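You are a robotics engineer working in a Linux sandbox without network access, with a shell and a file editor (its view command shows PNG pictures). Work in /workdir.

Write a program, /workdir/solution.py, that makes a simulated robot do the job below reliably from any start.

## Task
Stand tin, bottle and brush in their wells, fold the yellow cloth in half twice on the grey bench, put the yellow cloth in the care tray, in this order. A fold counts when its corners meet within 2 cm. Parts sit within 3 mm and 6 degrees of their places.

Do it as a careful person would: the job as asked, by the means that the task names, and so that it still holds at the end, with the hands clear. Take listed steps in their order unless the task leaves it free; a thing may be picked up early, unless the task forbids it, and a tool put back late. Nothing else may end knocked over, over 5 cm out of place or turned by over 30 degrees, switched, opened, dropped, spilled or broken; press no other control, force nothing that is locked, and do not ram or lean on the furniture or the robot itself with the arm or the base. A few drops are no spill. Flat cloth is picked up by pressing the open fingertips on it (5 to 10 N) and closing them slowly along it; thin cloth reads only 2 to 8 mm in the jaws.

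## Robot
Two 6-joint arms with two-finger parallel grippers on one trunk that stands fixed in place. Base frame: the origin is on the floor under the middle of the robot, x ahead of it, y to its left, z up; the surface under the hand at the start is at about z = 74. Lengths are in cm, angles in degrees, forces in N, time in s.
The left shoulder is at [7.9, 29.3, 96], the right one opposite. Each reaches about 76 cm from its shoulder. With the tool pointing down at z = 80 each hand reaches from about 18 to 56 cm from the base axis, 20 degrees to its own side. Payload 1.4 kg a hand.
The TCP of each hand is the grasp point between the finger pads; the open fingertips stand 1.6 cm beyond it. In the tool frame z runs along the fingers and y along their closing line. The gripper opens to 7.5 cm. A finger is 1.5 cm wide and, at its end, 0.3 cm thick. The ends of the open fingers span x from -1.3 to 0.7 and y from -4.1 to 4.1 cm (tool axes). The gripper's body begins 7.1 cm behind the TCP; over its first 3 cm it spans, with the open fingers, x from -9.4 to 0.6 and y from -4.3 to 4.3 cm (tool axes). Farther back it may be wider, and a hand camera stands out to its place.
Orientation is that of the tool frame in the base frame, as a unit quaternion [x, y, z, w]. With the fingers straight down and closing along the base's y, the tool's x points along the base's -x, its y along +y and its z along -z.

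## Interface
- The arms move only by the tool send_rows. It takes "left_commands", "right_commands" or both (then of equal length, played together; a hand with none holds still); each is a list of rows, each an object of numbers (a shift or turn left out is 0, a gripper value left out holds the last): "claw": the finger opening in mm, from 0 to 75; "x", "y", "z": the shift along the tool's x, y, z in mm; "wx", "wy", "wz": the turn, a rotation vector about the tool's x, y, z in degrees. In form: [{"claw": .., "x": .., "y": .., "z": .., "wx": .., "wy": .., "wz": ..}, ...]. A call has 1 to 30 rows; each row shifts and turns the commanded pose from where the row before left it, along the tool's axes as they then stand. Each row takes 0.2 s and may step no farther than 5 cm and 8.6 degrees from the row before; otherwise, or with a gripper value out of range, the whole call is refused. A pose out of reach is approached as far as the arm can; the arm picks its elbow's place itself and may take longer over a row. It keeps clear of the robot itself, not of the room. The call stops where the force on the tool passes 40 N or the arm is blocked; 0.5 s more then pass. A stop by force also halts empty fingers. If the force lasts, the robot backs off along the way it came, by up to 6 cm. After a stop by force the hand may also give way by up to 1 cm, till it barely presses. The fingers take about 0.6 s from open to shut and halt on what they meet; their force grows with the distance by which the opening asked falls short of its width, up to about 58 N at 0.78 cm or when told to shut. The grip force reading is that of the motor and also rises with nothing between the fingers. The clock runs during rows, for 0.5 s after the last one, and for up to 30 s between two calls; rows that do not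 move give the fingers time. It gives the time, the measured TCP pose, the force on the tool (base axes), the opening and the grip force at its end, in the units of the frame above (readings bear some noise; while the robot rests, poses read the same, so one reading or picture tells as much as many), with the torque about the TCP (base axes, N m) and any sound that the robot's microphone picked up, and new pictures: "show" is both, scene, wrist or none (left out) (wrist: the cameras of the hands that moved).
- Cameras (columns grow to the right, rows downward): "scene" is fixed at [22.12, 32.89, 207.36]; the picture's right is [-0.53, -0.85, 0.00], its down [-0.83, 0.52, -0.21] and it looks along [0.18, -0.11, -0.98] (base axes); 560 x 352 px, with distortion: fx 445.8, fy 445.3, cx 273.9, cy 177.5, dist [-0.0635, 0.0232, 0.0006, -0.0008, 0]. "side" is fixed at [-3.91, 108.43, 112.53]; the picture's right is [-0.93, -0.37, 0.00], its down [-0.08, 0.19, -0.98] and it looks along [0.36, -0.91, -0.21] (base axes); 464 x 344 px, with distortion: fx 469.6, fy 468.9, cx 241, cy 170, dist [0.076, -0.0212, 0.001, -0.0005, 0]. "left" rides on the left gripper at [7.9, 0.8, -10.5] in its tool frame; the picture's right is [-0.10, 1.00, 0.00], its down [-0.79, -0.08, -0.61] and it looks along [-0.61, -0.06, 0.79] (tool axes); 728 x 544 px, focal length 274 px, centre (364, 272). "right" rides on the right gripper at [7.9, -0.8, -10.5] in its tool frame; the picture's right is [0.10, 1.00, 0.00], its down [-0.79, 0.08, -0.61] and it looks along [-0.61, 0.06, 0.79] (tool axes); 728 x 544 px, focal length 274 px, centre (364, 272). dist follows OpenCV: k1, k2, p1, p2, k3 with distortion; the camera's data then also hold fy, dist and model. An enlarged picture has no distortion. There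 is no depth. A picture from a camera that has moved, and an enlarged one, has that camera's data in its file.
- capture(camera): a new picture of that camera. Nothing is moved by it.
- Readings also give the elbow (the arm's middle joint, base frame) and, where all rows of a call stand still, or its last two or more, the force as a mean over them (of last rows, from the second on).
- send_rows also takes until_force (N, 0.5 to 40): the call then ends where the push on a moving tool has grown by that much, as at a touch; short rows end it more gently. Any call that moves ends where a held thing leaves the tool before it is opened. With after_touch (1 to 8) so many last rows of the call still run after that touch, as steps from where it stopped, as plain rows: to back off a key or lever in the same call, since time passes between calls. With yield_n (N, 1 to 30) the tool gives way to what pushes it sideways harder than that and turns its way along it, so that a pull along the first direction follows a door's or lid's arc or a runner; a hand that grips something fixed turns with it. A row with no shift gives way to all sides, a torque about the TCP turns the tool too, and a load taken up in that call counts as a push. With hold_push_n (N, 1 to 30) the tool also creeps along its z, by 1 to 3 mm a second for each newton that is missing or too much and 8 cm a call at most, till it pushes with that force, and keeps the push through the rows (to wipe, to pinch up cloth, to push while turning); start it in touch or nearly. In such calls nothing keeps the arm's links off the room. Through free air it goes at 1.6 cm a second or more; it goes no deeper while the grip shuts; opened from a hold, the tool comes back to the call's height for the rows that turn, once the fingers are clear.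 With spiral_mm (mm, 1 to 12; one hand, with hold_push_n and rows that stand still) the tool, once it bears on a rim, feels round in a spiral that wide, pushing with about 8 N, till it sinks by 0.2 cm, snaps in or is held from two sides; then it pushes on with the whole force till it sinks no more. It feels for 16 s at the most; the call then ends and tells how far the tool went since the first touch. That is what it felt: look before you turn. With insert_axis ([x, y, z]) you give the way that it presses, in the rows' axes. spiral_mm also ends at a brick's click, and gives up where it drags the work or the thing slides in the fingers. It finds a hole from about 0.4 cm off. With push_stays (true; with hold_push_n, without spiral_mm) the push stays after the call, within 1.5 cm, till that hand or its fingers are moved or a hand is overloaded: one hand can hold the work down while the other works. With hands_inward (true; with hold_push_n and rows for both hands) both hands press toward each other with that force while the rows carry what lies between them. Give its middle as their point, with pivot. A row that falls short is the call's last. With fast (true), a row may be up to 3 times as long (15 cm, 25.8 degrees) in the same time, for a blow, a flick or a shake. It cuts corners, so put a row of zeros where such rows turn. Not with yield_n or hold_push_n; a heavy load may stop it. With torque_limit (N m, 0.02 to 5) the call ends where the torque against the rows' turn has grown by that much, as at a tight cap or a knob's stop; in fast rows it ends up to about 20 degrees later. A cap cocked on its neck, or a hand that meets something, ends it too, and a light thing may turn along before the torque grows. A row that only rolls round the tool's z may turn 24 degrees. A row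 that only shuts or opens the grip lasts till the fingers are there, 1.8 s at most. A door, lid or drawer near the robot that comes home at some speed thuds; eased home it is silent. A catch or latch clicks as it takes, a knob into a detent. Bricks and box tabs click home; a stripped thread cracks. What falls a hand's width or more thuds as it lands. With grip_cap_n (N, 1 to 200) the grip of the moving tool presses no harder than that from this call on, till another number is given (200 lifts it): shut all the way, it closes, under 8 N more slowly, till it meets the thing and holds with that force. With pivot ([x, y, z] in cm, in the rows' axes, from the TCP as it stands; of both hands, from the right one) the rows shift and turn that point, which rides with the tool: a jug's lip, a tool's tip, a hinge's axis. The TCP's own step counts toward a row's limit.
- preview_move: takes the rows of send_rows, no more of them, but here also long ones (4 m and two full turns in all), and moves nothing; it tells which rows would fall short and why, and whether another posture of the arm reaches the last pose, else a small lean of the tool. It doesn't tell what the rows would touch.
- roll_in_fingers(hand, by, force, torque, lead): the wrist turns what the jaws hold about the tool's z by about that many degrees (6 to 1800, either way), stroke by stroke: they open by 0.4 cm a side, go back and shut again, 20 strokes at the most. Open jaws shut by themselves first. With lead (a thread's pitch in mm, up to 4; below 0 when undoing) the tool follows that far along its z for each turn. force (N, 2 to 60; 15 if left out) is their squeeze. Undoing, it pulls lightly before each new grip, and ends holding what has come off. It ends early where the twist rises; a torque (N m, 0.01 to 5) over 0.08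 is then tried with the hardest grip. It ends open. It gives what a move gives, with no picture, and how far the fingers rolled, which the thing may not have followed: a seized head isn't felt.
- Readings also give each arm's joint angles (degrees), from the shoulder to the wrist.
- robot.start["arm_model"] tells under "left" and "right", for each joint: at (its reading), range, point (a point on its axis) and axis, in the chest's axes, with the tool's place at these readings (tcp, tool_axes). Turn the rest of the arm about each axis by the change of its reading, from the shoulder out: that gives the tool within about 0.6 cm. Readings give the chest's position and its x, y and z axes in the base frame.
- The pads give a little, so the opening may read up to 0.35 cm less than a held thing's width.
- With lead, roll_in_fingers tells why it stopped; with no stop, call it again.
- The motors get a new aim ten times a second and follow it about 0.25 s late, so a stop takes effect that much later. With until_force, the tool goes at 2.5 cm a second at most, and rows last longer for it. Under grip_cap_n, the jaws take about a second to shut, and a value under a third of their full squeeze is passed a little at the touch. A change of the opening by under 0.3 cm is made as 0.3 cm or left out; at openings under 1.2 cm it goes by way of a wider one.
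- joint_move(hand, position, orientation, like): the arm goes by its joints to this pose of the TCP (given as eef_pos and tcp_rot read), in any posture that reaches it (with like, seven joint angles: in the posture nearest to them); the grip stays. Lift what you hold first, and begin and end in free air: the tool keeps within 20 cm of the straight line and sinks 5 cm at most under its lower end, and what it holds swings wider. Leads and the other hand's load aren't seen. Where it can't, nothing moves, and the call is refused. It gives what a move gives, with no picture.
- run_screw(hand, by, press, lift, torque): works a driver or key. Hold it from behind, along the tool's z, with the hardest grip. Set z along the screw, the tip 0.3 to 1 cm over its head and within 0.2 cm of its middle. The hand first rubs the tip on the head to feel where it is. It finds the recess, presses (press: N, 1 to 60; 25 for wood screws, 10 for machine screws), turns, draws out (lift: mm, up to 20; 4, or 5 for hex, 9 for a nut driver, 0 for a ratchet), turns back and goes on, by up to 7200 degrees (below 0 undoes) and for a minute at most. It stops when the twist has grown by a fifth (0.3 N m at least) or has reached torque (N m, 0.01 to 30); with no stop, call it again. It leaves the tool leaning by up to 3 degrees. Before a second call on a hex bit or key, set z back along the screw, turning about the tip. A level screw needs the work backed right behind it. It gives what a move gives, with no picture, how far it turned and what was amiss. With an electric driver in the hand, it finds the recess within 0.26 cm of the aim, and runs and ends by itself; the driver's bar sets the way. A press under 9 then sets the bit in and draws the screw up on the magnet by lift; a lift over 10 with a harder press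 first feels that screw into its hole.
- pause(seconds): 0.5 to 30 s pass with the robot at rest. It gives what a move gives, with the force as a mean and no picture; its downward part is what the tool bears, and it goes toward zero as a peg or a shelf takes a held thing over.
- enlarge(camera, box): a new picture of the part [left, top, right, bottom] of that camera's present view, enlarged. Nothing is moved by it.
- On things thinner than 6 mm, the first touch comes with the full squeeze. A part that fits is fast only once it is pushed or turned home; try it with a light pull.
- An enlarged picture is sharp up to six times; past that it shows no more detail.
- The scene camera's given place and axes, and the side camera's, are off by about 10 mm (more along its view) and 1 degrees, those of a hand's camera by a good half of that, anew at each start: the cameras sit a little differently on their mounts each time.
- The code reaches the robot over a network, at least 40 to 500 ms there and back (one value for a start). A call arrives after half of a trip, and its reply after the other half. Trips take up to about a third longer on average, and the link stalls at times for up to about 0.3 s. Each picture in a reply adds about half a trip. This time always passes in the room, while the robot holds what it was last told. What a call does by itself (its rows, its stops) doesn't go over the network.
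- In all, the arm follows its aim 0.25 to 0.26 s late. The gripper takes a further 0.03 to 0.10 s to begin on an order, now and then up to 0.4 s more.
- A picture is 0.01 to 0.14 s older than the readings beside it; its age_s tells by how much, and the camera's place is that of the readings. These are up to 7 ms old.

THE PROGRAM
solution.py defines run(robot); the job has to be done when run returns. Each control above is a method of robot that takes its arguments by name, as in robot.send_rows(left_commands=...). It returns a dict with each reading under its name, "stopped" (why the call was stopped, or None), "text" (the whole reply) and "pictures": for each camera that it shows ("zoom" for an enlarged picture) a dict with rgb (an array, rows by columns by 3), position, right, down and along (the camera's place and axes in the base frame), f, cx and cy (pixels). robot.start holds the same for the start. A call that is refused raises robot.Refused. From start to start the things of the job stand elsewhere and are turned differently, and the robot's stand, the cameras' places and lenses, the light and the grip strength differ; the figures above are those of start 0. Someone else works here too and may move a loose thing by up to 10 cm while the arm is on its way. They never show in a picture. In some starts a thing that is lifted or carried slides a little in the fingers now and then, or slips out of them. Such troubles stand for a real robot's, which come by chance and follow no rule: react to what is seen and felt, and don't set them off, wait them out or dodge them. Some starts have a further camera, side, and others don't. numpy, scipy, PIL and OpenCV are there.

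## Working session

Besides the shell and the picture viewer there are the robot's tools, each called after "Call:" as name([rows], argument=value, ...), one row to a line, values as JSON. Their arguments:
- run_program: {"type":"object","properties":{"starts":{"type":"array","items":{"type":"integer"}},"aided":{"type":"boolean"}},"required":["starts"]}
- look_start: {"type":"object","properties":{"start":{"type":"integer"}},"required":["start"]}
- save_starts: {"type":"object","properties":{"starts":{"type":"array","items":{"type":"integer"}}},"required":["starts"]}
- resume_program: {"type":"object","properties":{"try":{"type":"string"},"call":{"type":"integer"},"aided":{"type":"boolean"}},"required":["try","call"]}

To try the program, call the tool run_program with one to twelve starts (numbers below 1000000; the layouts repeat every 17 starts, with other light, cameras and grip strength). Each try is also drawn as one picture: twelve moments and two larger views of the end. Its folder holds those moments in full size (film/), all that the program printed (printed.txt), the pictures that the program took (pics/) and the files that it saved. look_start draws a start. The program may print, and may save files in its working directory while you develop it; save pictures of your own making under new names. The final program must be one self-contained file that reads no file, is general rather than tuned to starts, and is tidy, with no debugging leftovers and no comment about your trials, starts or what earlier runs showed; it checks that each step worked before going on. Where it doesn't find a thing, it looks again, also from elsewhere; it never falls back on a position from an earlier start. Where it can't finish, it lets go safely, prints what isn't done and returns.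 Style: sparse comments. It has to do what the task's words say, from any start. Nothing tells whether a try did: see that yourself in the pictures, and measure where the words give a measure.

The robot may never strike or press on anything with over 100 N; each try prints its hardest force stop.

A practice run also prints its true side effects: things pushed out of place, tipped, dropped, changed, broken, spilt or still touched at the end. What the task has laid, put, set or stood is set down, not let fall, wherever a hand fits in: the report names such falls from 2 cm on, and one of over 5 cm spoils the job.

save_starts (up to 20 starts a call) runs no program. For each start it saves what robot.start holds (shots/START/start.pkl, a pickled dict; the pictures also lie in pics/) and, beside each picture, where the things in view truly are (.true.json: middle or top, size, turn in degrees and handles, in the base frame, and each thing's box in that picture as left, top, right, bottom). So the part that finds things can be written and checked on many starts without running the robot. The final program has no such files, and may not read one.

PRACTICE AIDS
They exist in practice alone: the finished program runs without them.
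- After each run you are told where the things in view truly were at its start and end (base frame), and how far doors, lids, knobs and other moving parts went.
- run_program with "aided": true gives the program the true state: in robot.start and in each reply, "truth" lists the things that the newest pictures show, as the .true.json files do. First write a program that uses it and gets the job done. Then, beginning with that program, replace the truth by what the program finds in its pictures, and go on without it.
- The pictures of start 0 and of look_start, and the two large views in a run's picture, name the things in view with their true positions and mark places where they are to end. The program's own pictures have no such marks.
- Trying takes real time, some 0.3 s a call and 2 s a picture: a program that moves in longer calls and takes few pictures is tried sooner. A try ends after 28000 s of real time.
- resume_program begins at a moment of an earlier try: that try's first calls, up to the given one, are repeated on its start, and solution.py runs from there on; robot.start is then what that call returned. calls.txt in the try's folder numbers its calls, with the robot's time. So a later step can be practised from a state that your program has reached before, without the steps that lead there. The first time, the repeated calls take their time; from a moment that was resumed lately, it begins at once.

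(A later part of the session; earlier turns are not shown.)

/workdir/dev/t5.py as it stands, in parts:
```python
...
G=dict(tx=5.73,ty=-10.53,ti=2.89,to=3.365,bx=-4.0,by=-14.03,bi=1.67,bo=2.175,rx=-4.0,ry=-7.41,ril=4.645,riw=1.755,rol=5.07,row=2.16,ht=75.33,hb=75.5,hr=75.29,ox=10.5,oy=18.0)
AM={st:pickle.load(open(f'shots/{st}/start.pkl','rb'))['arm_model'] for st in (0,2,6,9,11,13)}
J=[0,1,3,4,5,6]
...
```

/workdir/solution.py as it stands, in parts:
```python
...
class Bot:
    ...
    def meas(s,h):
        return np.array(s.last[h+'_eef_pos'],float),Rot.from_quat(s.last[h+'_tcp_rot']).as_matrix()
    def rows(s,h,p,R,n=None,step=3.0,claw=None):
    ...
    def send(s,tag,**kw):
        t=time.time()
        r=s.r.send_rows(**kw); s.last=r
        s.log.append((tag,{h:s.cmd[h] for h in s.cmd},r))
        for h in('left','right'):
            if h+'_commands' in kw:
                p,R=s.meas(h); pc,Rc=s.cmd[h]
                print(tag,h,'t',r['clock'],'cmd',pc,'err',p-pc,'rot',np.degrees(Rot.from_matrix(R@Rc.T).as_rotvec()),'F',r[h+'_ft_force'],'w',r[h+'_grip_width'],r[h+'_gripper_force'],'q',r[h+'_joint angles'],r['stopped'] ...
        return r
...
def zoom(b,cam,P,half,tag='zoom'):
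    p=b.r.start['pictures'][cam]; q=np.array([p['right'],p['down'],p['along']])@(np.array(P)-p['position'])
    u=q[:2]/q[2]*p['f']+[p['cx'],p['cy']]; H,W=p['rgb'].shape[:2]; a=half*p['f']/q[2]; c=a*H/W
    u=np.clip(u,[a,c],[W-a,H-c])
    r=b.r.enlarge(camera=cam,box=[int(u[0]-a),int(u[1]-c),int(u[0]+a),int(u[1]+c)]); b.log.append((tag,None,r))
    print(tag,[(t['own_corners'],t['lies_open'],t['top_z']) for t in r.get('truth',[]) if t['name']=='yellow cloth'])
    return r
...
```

```bash
cd /workdir; mkdir -p src; cat > src/a_geometry.py <<'E'
"""Stands tin, bottle and brush in their wells, folds the cloth twice and lays it in the tray.

Lengths are in cm and angles in degrees. Poses are 4x4 matrices in a frame in which the bench is
level at BENCH. The cameras and the arms are calibrated against the tray while the program runs.
"""
import cv2
import numpy as np
from scipy.ndimage import map_coordinates
from scipy.optimize import least_squares
from scipy.spatial.transform import Rotation

BENCH = 74.0
UP = np.array([0.0, 0.0, 1.0])


class Unfinished(Exception):
    """A step could not be done."""


# ---------------------------------------------------------------- geometry

def turn(vector):
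    return cv2.Rodrigues(np.radians(np.asarray(vector, float)))[0]


def turn_vector(matrix):
    return Rotation.from_matrix(matrix).as_rotvec(degrees=True)


def frame(rotation=np.eye(3), place=(0, 0, 0)):
    pose = np.eye(4)
    pose[:3, :3], pose[:3, 3] = rotation, place
    return pose


def inverse(pose):
    return frame(pose[:3, :3].T, -pose[:3, :3].T @ pose[:3, 3])


def apply(pose, points):
    return np.asarray(points, float) @ pose[:3, :3].T + pose[:3, 3]


def about(pivot, change):
    """A turn by change[:3] about the pivot, then a shift by change[3:]."""
    rotation = turn(change[:3])
    return frame(rotation, pivot - rotation @ pivot + change[3:])


def change_of(pivot, pose):
    return np.r_[turn_vector(pose[:3, :3]), apply(pose, pivot) - pivot]


def shifted(pose, shift):
    return frame(place=shift) @ pose


def between(first, second, share):
    rotation = first[:3, :3] @ turn(share * turn_vector(first[:3, :3].T @ second[:3, :3]))
    return frame(rotation, first[:3, 3] + share * (second[:3, 3] - first[:3, 3]))


def flat(x, y, yaw=0.0, z=BENCH):
    return frame(turn([0, 0, yaw]), [x, y, z])


def pointing(place, yaw, lean=0.0):
    """A tool pose with the fingers down, leaning forward about their closing line."""
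    return frame(turn([0, 0, yaw]) @ turn([0, -lean, 0]) @ np.diag([-1.0, 1.0, -1.0]), place)


def bearing(vector):
    return float(np.degrees(np.arctan2(vector[1], vector[0])))


def heading(angle):
    return np.array([np.cos(np.radians(angle)), np.sin(np.radians(angle))])


def wrap(angle, period=360.0):
    return (angle + period / 2) % period - period / 2


def norm(vector):
    return float(np.linalg.norm(vector))


def unit(vectors):
    vectors = np.asarray(vectors, float)
    return vectors / np.maximum(np.linalg.norm(vectors, axis=-1, keepdims=True), 1e-9)


def nearest_rotation(matrix):
    left, _, right = np.linalg.svd(matrix)
    return left @ right


E
cat > src/b_pictures.py <<'E'
# ---------------------------------------------------------------- pictures

class View:
    """An undistorted picture, its colours scaled so that the bench is white, and its camera's pose."""

    def __init__(self, picture, pose):
        rgb = cv2.GaussianBlur(np.asarray(picture["rgb"], np.float32), (0, 0), 0.8)
        self.rgb = rgb / self.white(rgb)
        self.focal, self.centre = picture["f"], np.array([picture["cx"], picture["cy"]])
        self.size = np.array(rgb.shape[1::-1])
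        self.pose = pose
        self.hidden = np.zeros(rgb.shape[:2], np.uint8)

    @staticmethod
    def white(rgb):
        pixels = rgb[::4, ::4].reshape(-1, 3)
        pale = pixels[pixels.min(1) > 0.68 * pixels.max(1)]
        if len(pale) < 50:
            return np.float32(np.percentile(pixels, 90))
        level = pale.mean(1)
        return np.median(pale[level >= 0.7 * np.percentile(level, 97)], 0)

    def pixels(self, points, pose=None):
        """Where points lie in the picture; with a pose they are given in that frame."""
        to_camera = inverse(self.pose) if pose is None else inverse(self.pose) @ pose
        local = apply(to_camera, points)
        return local[..., :2] / np.maximum(local[..., 2:], 0.5) * self.focal + self.centre

    def on_level(self, pixels, z):
        pixels = np.asarray(pixels, float)
        rays = np.concatenate([(pixels - self.centre) / self.focal, np.ones(pixels.shape[:-1] + (1,))], -1)
        rays = rays @ self.pose[:3, :3].T
        return self.pose[:3, 3] + rays * (z - self.pose[2, 3]) / rays[..., 2:]

    def shows(self, pixels):
        inside = ((pixels > 1) & (pixels < self.size - 2)).all(-1)
        index = np.clip(np.rint(pixels), 0, self.size - 1).astype(int)
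        return inside & (self.hidden[index[..., 1], index[..., 0]] == 0)

    def colours(self, pixels):
        where = [pixels[..., 1], pixels[..., 0]]
        return np.stack([map_coordinates(self.rgb[..., k], where, order=1, mode="nearest") for k in range(3)], -1)

    def hide(self, points, pose):
        corners = np.clip(self.pixels(points, pose), -4000, 4000).astype(np.int32)
        cv2.fillConvexPoly(self.hidden, cv2.convexHull(corners), 1)


class Plan:
    """A view redrawn as seen from above; rows run along x and columns along y."""

    def __init__(self, view, low, high, z=BENCH, cell=0.2):
        self.low, self.cell = np.array(low, float), cell
        x, y = np.meshgrid(np.arange(low[0], high[0], cell), np.arange(low[1], high[1], cell), indexing="ij")
        self.places = np.stack([x, y], -1)
        pixels = view.pixels(np.stack([x, y, np.full_like(x, z)], -1))
        self.rgb, self.seen = view.colours(pixels), view.shows(pixels)

    def place(self, row, column):
        return self.low + self.cell * np.stack([row, column], -1)


def is_brown(rgb):
    red, green, blue = np.moveaxis(rgb, -1, 0)
    return (red > 1.17 * green) & (blue > 0.62 * green) & (green < 0.75)


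def is_green(rgb):
    red, green, _ = np.moveaxis(rgb, -1, 0)
    return (green > 1.2 * red) & (green < 0.8)


def is_yellow(rgb):
    red, green, blue = np.moveaxis(rgb, -1, 0)
    return (blue < 0.62 * green) & (red > 0.95 * green) & (red < 1.42 * green) & (green > 0.25)


def edges(points, along, outward, contrast):
    """Rows of edge points: place, direction, outward side, and how the colour rises outward."""
    parts = np.broadcast_arrays(*(np.asarray(a, float) for a in (points, along, outward, contrast)))
    return np.concatenate(parts, -1)


def find_edges(view, pose, model, reach):
    """Looks across each model edge for the nearest strong step in colour."""
    points, along, outward, contrast = np.split(model, 4, axis=1)
    pixels = view.pixels(points, pose)
    normal = unit(view.pixels(points + 0.01 * along, pose) - pixels)[:, ::-1] * [1, -1]
    normal *= np.sign(((view.pixels(points + 0.01 * outward, pose) - pixels) * normal).sum(1))[:, None]
    steps = np.arange(-reach - 0.5, reach + 0.6, 0.5)
    line = pixels[:, None] + normal[:, None] * steps[None, :, None]
    slope = np.gradient(view.colours(line), axis=1) * 2
    signed = np.einsum("nsc,nc->ns", slope, contrast)
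    strength = np.where(contrast.any(1)[:, None], signed, np.linalg.norm(slope, axis=2) / 2)
    peak = (strength[:, 1:-1] >= strength[:, :-2]) & (strength[:, 1:-1] >= strength[:, 2:])
    merit = np.where(peak & view.shows(line)[:, 1:-1], strength[:, 1:-1], 0) / (1 + (steps[1:-1] / reach) ** 2)
    rows, best = np.arange(len(points)), merit.argmax(1) + 1
    before, top, after = (strength[rows, best + k] for k in (-1, 0, 1))
    offset = steps[best] + np.clip(0.25 * (before - after) / np.minimum(before - 2 * top + after, -1e-9), -0.5, 0.5)
    seen = view.shows(pixels)
    return pixels + normal * offset[:, None], normal, seen & (merit.max(1) > 0) & (top > 0.015), seen


class Fit:
    """A model's pose, refined until its edges lie on those of the picture."""

    def __init__(self, view, guess, model_from, doubt, reaches, pivot=np.zeros(3)):
        """model_from(eye) gives the edges seen from that place in the model's frame. doubt is the
        guess's uncertainty, as a turn about the pivot and a shift, both in the model's frame."""
        change, prior = np.zeros(6), np.diag(1 / np.asarray(doubt, float) ** 2)
        for reach in reaches:
            pose = guess @ about(pivot, change)
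            model = model_from(apply(inverse(pose), view.pose[:3, 3]))
            found, normal, usable, seen = find_edges(view, pose, model, reach)
            points, found, normal = model[usable, :3], found[usable], normal[usable]

            def misses(values):
                return ((view.pixels(points, guess @ about(pivot, values)) - found) * normal).sum(1)

            for scale in (reach / 2, reach / 3, reach / 4, reach / 5):
                miss = misses(change)
                slopes = np.array([(misses(change + 1e-3 * axis) - miss) / 1e-3 for axis in np.eye(6)]).T
                weight = 1 / (1 + (miss / scale) ** 2) ** 2 / max(scale, 1.0) ** 2
                self.information = slopes.T @ (slopes * weight[:, None])
                change = change - np.linalg.solve(self.information + prior, slopes.T @ (miss * weight) + prior @ change)
        self.pose, self.change = guess @ about(pivot, change), change
        self.hits = int((np.abs(misses(change)) < 0.35 * reaches[-1]).sum())
        self.share = self.hits / max(int(seen.sum()), 1)


def circle(radius, count, middle=(0, 0)):
    normals = heading(np.arange(count) * 360 / count).T
    return normals * radius + middle, normals


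def rectangle(half, spacing, middle=(0, 0)):
    points, normals = [], []
    for axis in (0, 1):
        run = np.linspace(-1, 1, int(2 * half[1 - axis] / spacing) + 2)[1:-1] * half[1 - axis]
        for sign in (-1, 1):
            normal = sign * np.eye(2)[axis]
            points.append(normal * half[axis] + run[:, None] * np.eye(2)[1 - axis] + middle)
            normals.append(np.tile(normal, (len(run), 1)))
    return np.concatenate(points), np.concatenate(normals)


def level_edges(shape, z, contrast):
    points, normals = shape
    zero = np.zeros(len(points))
    return edges(np.c_[points, zero + z], np.c_[-normals[:, 1], normals[:, 0], zero], np.c_[normals, zero], contrast)


def faces(shape, eye):
    return ((eye[:2] - shape[0]) * shape[1]).sum(1) > 0


def wall_outline(shape, foot, top, eye, contrast):
    """An upright wall's outline: its foot where it faces the eye, else its top."""
    return level_edges(shape, np.where(faces(shape, eye), foot, top), contrast)


E
cat > src/c_tray.py <<'E'
# ---------------------------------------------------------------- the tray

TRAY_HALF, TRAY_TOP, TRAY_FLOOR, WELL_WALL = (10.5, 18.0), 2.4, 0.6, 0.49
TIN_WELL, BOTTLE_WELL, BRUSH_WELL, CLOTH_BAY = (5.73, -10.53), (-4.0, -14.03), (-4.0, -7.41), (0.0, 7.2)
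TO_BROWN, TO_PALE = (1.0, -1.0, 0.0), (-0.25, 0.35, 0.35)


def tray_edges(eye):
    model = [wall_outline(rectangle(TRAY_HALF, 0.8), 0, TRAY_TOP, eye, TO_PALE)]
    for outside in (0, 1):
        wall = outside * WELL_WALL
        for (points, normals), top in ((circle(2.89 + wall, 40, TIN_WELL), 1.33),
                                       (circle(1.68 + wall, 28, BOTTLE_WELL), 1.5),
                                       (rectangle((4.62 + wall, 1.72 + wall), 0.6, BRUSH_WELL), 1.3)):
            model.append(wall_outline((points, normals * (2 * outside - 1)), TRAY_FLOOR, top, eye, TO_BROWN))
    return np.concatenate(model)


def tray_pattern():
    """Points on and around the tray, with the weights of brown and of green at each."""
    grid = np.mgrid[-12.5:12.6:1.0, -20.5:20.6:1.0].reshape(2, -1).T
    inside = (np.abs(grid) < TRAY_HALF).all(1)
    rims = np.concatenate([circle(3.15, 20, TIN_WELL)[0], circle(1.95, 12, BOTTLE_WELL)[0],
                           rectangle((4.85, 1.95), 1.0, BRUSH_WELL)[0]])
    points = np.r_[np.c_[grid, np.full(len(grid), 1.5)], np.c_[rims, np.full(len(rims), 1.3)]]
    return (points, np.r_[np.where(inside, 1.0, -3.0), np.zeros(len(rims))],
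            np.r_[np.zeros(len(grid)), np.full(len(rims), 2.0)])


def best_tray_pose(view, poses):
    points, brown_weight, green_weight = tray_pattern()
    brown, green = is_brown(view.rgb), is_green(view.rgb)

    def merit(pose):
        pixels = view.pixels(points, pose)
        seen = view.shows(pixels)
        column, row = np.rint(pixels[seen]).astype(int).T
        return brown_weight[seen] @ brown[row, column] + green_weight[seen] @ green[row, column]

    return max(poses, key=merit)


def search_tray(view):
    """The tray's rough pose, from a view of the whole bench."""
    plan = Plan(view, (15, -65), (85, 45), BENCH + 1.5, 0.5)
    brown = (is_brown(plan.rgb) & plan.seen).astype(np.float32)
    grid = np.moveaxis(np.mgrid[-24:24.1:0.5, -24:24.1:0.5], 0, -1)
    poses = []
    for yaw in range(-90, 90, 3):
        beyond = (np.abs(grid @ turn([0, 0, yaw])[:2, :2]) - TRAY_HALF).max(-1)
        pattern = np.where(beyond < 0, 1, np.where(beyond < 2.5, -2, 0)).astype(np.float32)
        match = cv2.filter2D(brown, -1, pattern, borderType=cv2.BORDER_CONSTANT)
        place = plan.place(*np.unravel_index(match.argmax(), match.shape))
        poses += [flat(*place, yaw), flat(*place, yaw + 180)]
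    return best_tray_pose(view, poses)


E
cat > src/d_arm.py <<'E'
# ---------------------------------------------------------------- the arms

FINGERTIP = np.array([0.1, 0.0, 1.6])
FINGER_BACK = np.array([[0.65, 0.31, 1.3], [0.64, 0.74, -1.1], [0.65, 2.355, -5.0]])
FINGER_FRONT = np.array([[-0.74, 0, 1.3], [-1.98, 0, -0.2], [-3.12, 0, -2.2], [-4.03, 0, -3.6]])
FINGER_END = np.array([[0.64, 0.1, 1.6], [0.64, 0.2, 1.6]])
MOUNT_DOUBT = np.array([0.5, 0.5, 0.5, 0.35, 0.35, 0.9])


def finger_edges(opening):
    model = []
    for side in (-1, 1):
        mirror = np.array([1, side, 1])
        for line, outward, count in ((FINGER_BACK, (0, 1, 0), 9), (FINGER_FRONT, (0, -1, 0), 4), (FINGER_END, UP, 4)):
            line = (line + [0, opening / 2, 0]) * mirror
            for start, end in zip(line, line[1:]):
                points = np.linspace(start, end, count + 2)[1:-1]
                model.append(edges(points, unit(end - start), outward * mirror, (0.15, 0.15, 0.15)))
    return np.concatenate(model)


def hand_blocks(opening):
    """Convex pieces that cover the gripper, in the tool's frame."""
    blocks = [np.array([[x, y, z] for x in (-9.5, 0.9) for y in (-6.3, 6.3) for z in (-5.4, -14)])]
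    tip = [[0.85, -0.15, 1.8], [0.85, 0.5, 1.8], [-0.8, -0.15, 1.8], [-0.8, 0.5, 1.8]]
    waist = [[0.85, -0.15, -1.1], [0.85, 0.95, -1.1], [-2.8, -0.15, -1.1], [-2.8, 0.95, -1.1]]
    root = [[0.85, -0.15, -6.0], [0.85, 3.0, -6.0], [-6.2, -0.15, -6.0], [-6.2, 3.0, -6.0]]
    for piece in (tip + waist, waist + root):
        blocks += [(np.array(piece) + [0, opening / 2, 0]) * [1, side, 1] for side in (-1, 1)]
    return blocks


class Arm:
    """One arm's geometry, and how its true pose differs from the pose that it reads."""

    # Joint offsets, the base's turn and shift, and the camera's turn and shift on its mount.
    USUAL = np.r_[np.zeros(6), 0.1, -0.7, 0.1, 0, 0, -0.2, np.zeros(6)]
    DOUBT = np.r_[0.5, 0.6, 0.6, 4.0, 2.0, 3.0, 0.25, 0.6, 0.25, 1.8, 0.6, 0.6]
    PLAY = np.array([0.15, 0.15, 0.15, 0.2, 0.2, 0.2])

    def __init__(self, name, start):
        self.name, self.side = name, 1.0 if name == "left" else -1.0
        self.foot = np.array(start["arm_model"][name]["point"][0]) + start["chest position"]
        self.shoulder_height = start["arm_model"][name]["point"][1][2] + start["chest position"][2]
        self.update(start)
        self.command = self.read.copy()
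        self.mount = inverse(self.read) @ stated_pose(start["pictures"][name])
        self.errors = self.USUAL.copy()
        self.mount_guess, self.mount_weight = np.zeros(6), np.diag(1 / MOUNT_DOUBT)
        self.sightings = []

    def update(self, reply):
        self.read = frame(Rotation.from_quat(reply[self.name + "_tcp_rot"]).as_matrix(), reply[self.name + "_eef_pos"])
        self.opening = reply[self.name + "_grip_width"]
        self.force = np.array(reply[self.name + "_ft_force"])
        self.torque = np.array(reply[self.name + "_ft_torque"])

    def joints(self, pose):
        """The six joints' angles, axes and places for a tool pose as read."""
        wrist, along = apply(pose, [-4.43, 0, -16.6]), pose[:3, 2]
        swing = bearing(wrist - self.foot)
        ahead, across = np.r_[heading(swing), 0], np.r_[heading(swing + 90), 0]
        nose = unit(np.cross(along, across))
        knuckle = wrist + 7.4 * np.cross(nose, across)
        shoulder = np.r_[self.foot[:2] + 2.0 * ahead[:2], self.shoulder_height]
        out, up = (knuckle - shoulder) @ ahead, knuckle[2] - shoulder[2]
        bend = np.arccos(np.clip((out ** 2 + up ** 2 - 26.4 ** 2 - 25.22 ** 2) / (2 * 26.4 * 25.22), -1, 1))
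        lift = np.arctan2(out, up) - np.arctan2(25.22 * np.sin(bend), 26.4 + 25.22 * np.cos(bend))
        elbow = shoulder + 26.4 * (np.sin(lift) * ahead + np.cos(lift) * UP)
        pitch = np.arctan2(-nose[2], nose @ ahead) + np.pi - lift - bend
        roll = np.arctan2(-pose[:3, 0] @ np.cross(nose, along), -pose[:3, 0] @ nose)
        angles = np.degrees([np.radians(swing), lift, bend, pitch, np.arcsin(along @ across), roll])
        angles += [0, 0, 13.76, -13.76, 0, 0]
        return angles, [UP, across, across, across, nose, along], [self.foot, shoulder, elbow, knuckle, wrist, wrist]

    def distortion(self, pose, errors):
        """The transform that takes a pose as read to the true one."""
        _, axes, places = self.joints(pose)
        weight = apply(pose, [-4.2, 0, -12.5])
        sag = [gain * np.cross(weight - place, -UP) @ axis
               for gain, place, axis in zip((0, 0, 0, 0.07, 0.1, 0), places, axes)]
        total = about(self.foot, errors[6:12])
        for axis, place, angle in zip(axes, places, errors[:6] + sag):
            total = total @ about(place, np.r_[axis * angle, 0, 0, 0])
        return total

    @property
    def pose(self):
        return self.distortion(self.read, self.errors) @ self.read

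    @property
    def camera_on_tool(self):
        return self.mount @ about(np.zeros(3), self.errors[12:])

    def as_read(self, pose):
        read = pose
        for _ in range(3):
            read = inverse(self.distortion(read, self.errors)) @ pose
        return read

    def reaches(self, pose, margin=1.0):
        swing, lift, bend, pitch, yaw, roll = self.joints(self.as_read(pose))[0]
        return (22 + 14 * margin < bend < 174 - 6 * margin and abs(pitch) < 87 - 5 * margin
                and abs(roll) < 116 - 8 * margin and abs(yaw) < 60 and lift > -40 and abs(swing) < 100)

    def toward(self, place):
        return bearing(np.asarray(place)[:2] - self.foot[:2])

    def fit_fingers(self, view, opening):
        """Finds the camera's place on its mount from the outline of the fingers."""
        view.pose = np.eye(4)
        model, pivot = finger_edges(opening), self.mount[:3, 3]
        fits = []
        for x, y, z in np.mgrid[-0.5:0.6:0.5, -0.5:0.6:0.5, -1.4:1.5:1.4].reshape(3, -1).T:
            guess = inverse(self.mount @ frame(place=[x, y, z]))
            fits.append(Fit(view, guess, lambda eye: model, [0.6] * 3 + [1.0] * 3, (14, 9, 6, 4, 3, 3), pivot))
        best = max(fits, key=lambda fit: fit.hits)
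        if best.share < 0.6:
            return False
        self.mount_guess = change_of(np.zeros(3), inverse(self.mount) @ inverse(best.pose))
        self.mount_weight = np.diag(1 / np.array([0.2, 0.3, 0.3, 0.06, 0.06, 0.08]))
        self.calibrate()
        return True

    def add_sighting(self, read, camera, fit, guess, pivot):
        """Notes where a fit of the tray puts the camera at this reading."""
        _, axes, places = self.joints(read)
        to_tray = inverse(guess)
        play = np.array([change_of(pivot, to_tray @ about(place, np.r_[axis * angle, 0, 0, 0]) @ guess)
                         for axis, place, angle in zip(axes, places, self.PLAY)])
        spread = np.linalg.inv(fit.information + 1e-3 * np.eye(6)) + play.T @ play + 0.03 ** 2 * np.eye(6)
        self.sightings.append((read, camera, guess, pivot, np.linalg.cholesky(np.linalg.inv(spread)).T))
        self.calibrate()

    def calibrate(self):
        def misses(errors):
            on_tool = self.mount @ about(np.zeros(3), errors[12:])
            out = [(errors - self.USUAL)[:12] / self.DOUBT, self.mount_weight @ (errors[12:] - self.mount_guess)]
            for read, camera, tray, pivot, weight in self.sightings[:6] + self.sightings[6:][-6:]:
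                expected = self.distortion(read, errors) @ read @ on_tool
                out.append(weight @ change_of(pivot, inverse(tray) @ expected @ inverse(camera) @ tray))
            return np.concatenate(out)

        self.errors = least_squares(misses, self.errors, loss="soft_l1", f_scale=2.5, max_nfev=4).x


def stated_pose(picture):
    axes = np.array([picture["right"], picture["down"], picture["along"]], float).T
    return frame(nearest_rotation(axes), picture["position"])


E
cat > dev/build.sh <<'E'
#!/bin/bash
# usage: build.sh [extra dev file]
cd /workdir; cat src/*.py > solution.py
for f in "$@"; do cat $f >> solution.py; done
E
chmod +x dev/build.sh; dev/build.sh; cat > dev/t12.py <<'E'
exec(open('solution.py').read())
import pickle,json,time
np.set_printoptions(precision=2,suppress=True,linewidth=200)
rows=[]
for st in range(17):
    s=pickle.load(open(f'shots/{st}/start.pkl','rb')); p=dict(s['pictures']['scene'])
    T={t['name']:t for c in('scene','left','right') for t in json.load(open(f'shots/{st}/pics/000_{c}.true.json'))['things']}
    K=np.array([[p['f'],0,p['cx']],[0,p['fy'],p['cy']],[0,0,1]]); K2=K.copy(); K2[1,1]=p['f']
    p['rgb']=cv2.undistort(p['rgb'],K,p['dist'],None,K2)
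    v=View(p,stated_pose(p)); t=time.time(); g=search_tray(v)
    O=np.array(T['care tray']['top'])+[0,-7.2,-0.6]
    f=Fit(v,g,tray_edges,[1,1,3,1,1,1],(5,4,3,2,2))
    print(st,g[:3,3]-O,bearing(g[:3,0]),f.pose[:3,3]-O,turn_vector(f.pose[:3,:3]),f.hits,'%.2f'%f.share,'t %.1f'%(time.time()-t))
    ims=[]
    for c in('scene','left','right'):
        v=View(s['pictures'][c],np.eye(4)); o=np.clip(v.rgb*120,0,255).astype(np.uint8)
        o[is_brown(v.rgb)]=(200,0,0); o[is_green(v.rgb)]=(0,200,0); o[is_yellow(v.rgb)]=(255,255,0)
        ims.append(cv2.resize(o,(272,190),interpolation=cv2.INTER_AREA))
    rows.append(np.hstack(ims))
rows.append(rows[0]*0)
cv2.imwrite('t.png',np.hstack([np.vstack(rows[:9]),np.vstack(rows[9:])])[...,::-1])
E
python3 dev/t12.py
```

```text
0 [-0.5  2.7  0. ] 0.0 [-0.93  2.45  0.04] [ 0.01  0.23 -0.02] 154 0.42 t 0.2
1 [ 0.  -0.3  0. ] 0.0 [ 0.15 -0.7  -0.68] [-0.18 -0.14 -0.14] 242 0.66 t 0.2
2 [-1.5  0.2  0. ] 0.0 [-1.17 -0.15  0.66] [0.13 0.16 0.61] 228 0.62 t 0.2
3 [ 0.5 -3.8  0. ] 0.0 [ 0.77 -3.54  0.1 ] [ 0.09 -0.09 -0.09] 197 0.54 t 0.2
4 [-2.5  1.7  0. ] 0.0 [-2.08  1.31 -0.25] [0.14 0.45 1.27] 225 0.61 t 0.2
5 [2.  1.7 0. ] 0.0 [ 1.88  1.73 -0.72] [-0.04  0.1  -0.18] 183 0.50 t 0.2
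6 [ 0.5 -0.8  0. ] 0.0 [ 0.81 -0.86 -0.26] [-0.09  0.2  -0.04] 214 0.58 t 0.2
7 [0.  1.2 0. ] 0.0 [-0.03  1.46 -1.16] [0.1  0.   0.74] 204 0.56 t 0.2
8 [2.  1.7 0. ] 0.0 [ 2.15  1.35 -0.67] [-0.14 -0.06  0.35] 214 0.58 t 0.2
9 [ 3.  -2.8  0. ] 0.0 [ 3.36 -3.61  0.91] [-1.02 -0.53  1.13] 236 0.64 t 0.2
10 [ 0.  -1.3  0. ] 0.0 [-0.23 -1.55 -0.38] [-0.02  0.27 -0.34] 223 0.61 t 0.2
11 [-0.5 -2.3  0. ] 0.0 [-0.36 -1.82 -0.11] [-0.04 -0.01 -1.28] 200 0.55 t 0.2
12 [4.  3.7 0. ] 0.0 [3.43 3.59 0.25] [ 0.17 -0.05  0.49] 120 0.33 t 0.2
13 [-0.5  0.7  0. ] 0.0 [-0.66  0.52 -0.75] [0.08 0.23 0.52] 151 0.41 t 0.2
14 [-1.   0.7  0. ] 0.0 [-0.92  0.04 -0.07] [ 0.08 -0.02 -0.14] 238 0.65 t 0.2
15 [1.5 0.2 0. ] 0.0 [ 1.18  0.02 -0.39] [ 0.1   0.08 -0.03] 171 0.47 t 0.2
16 [0.  0.2 0. ] 0.0 [ 0.16  0.35 -0.61] [ 0.26 -0.08  0.53] 206 0.56 t 0.2
```

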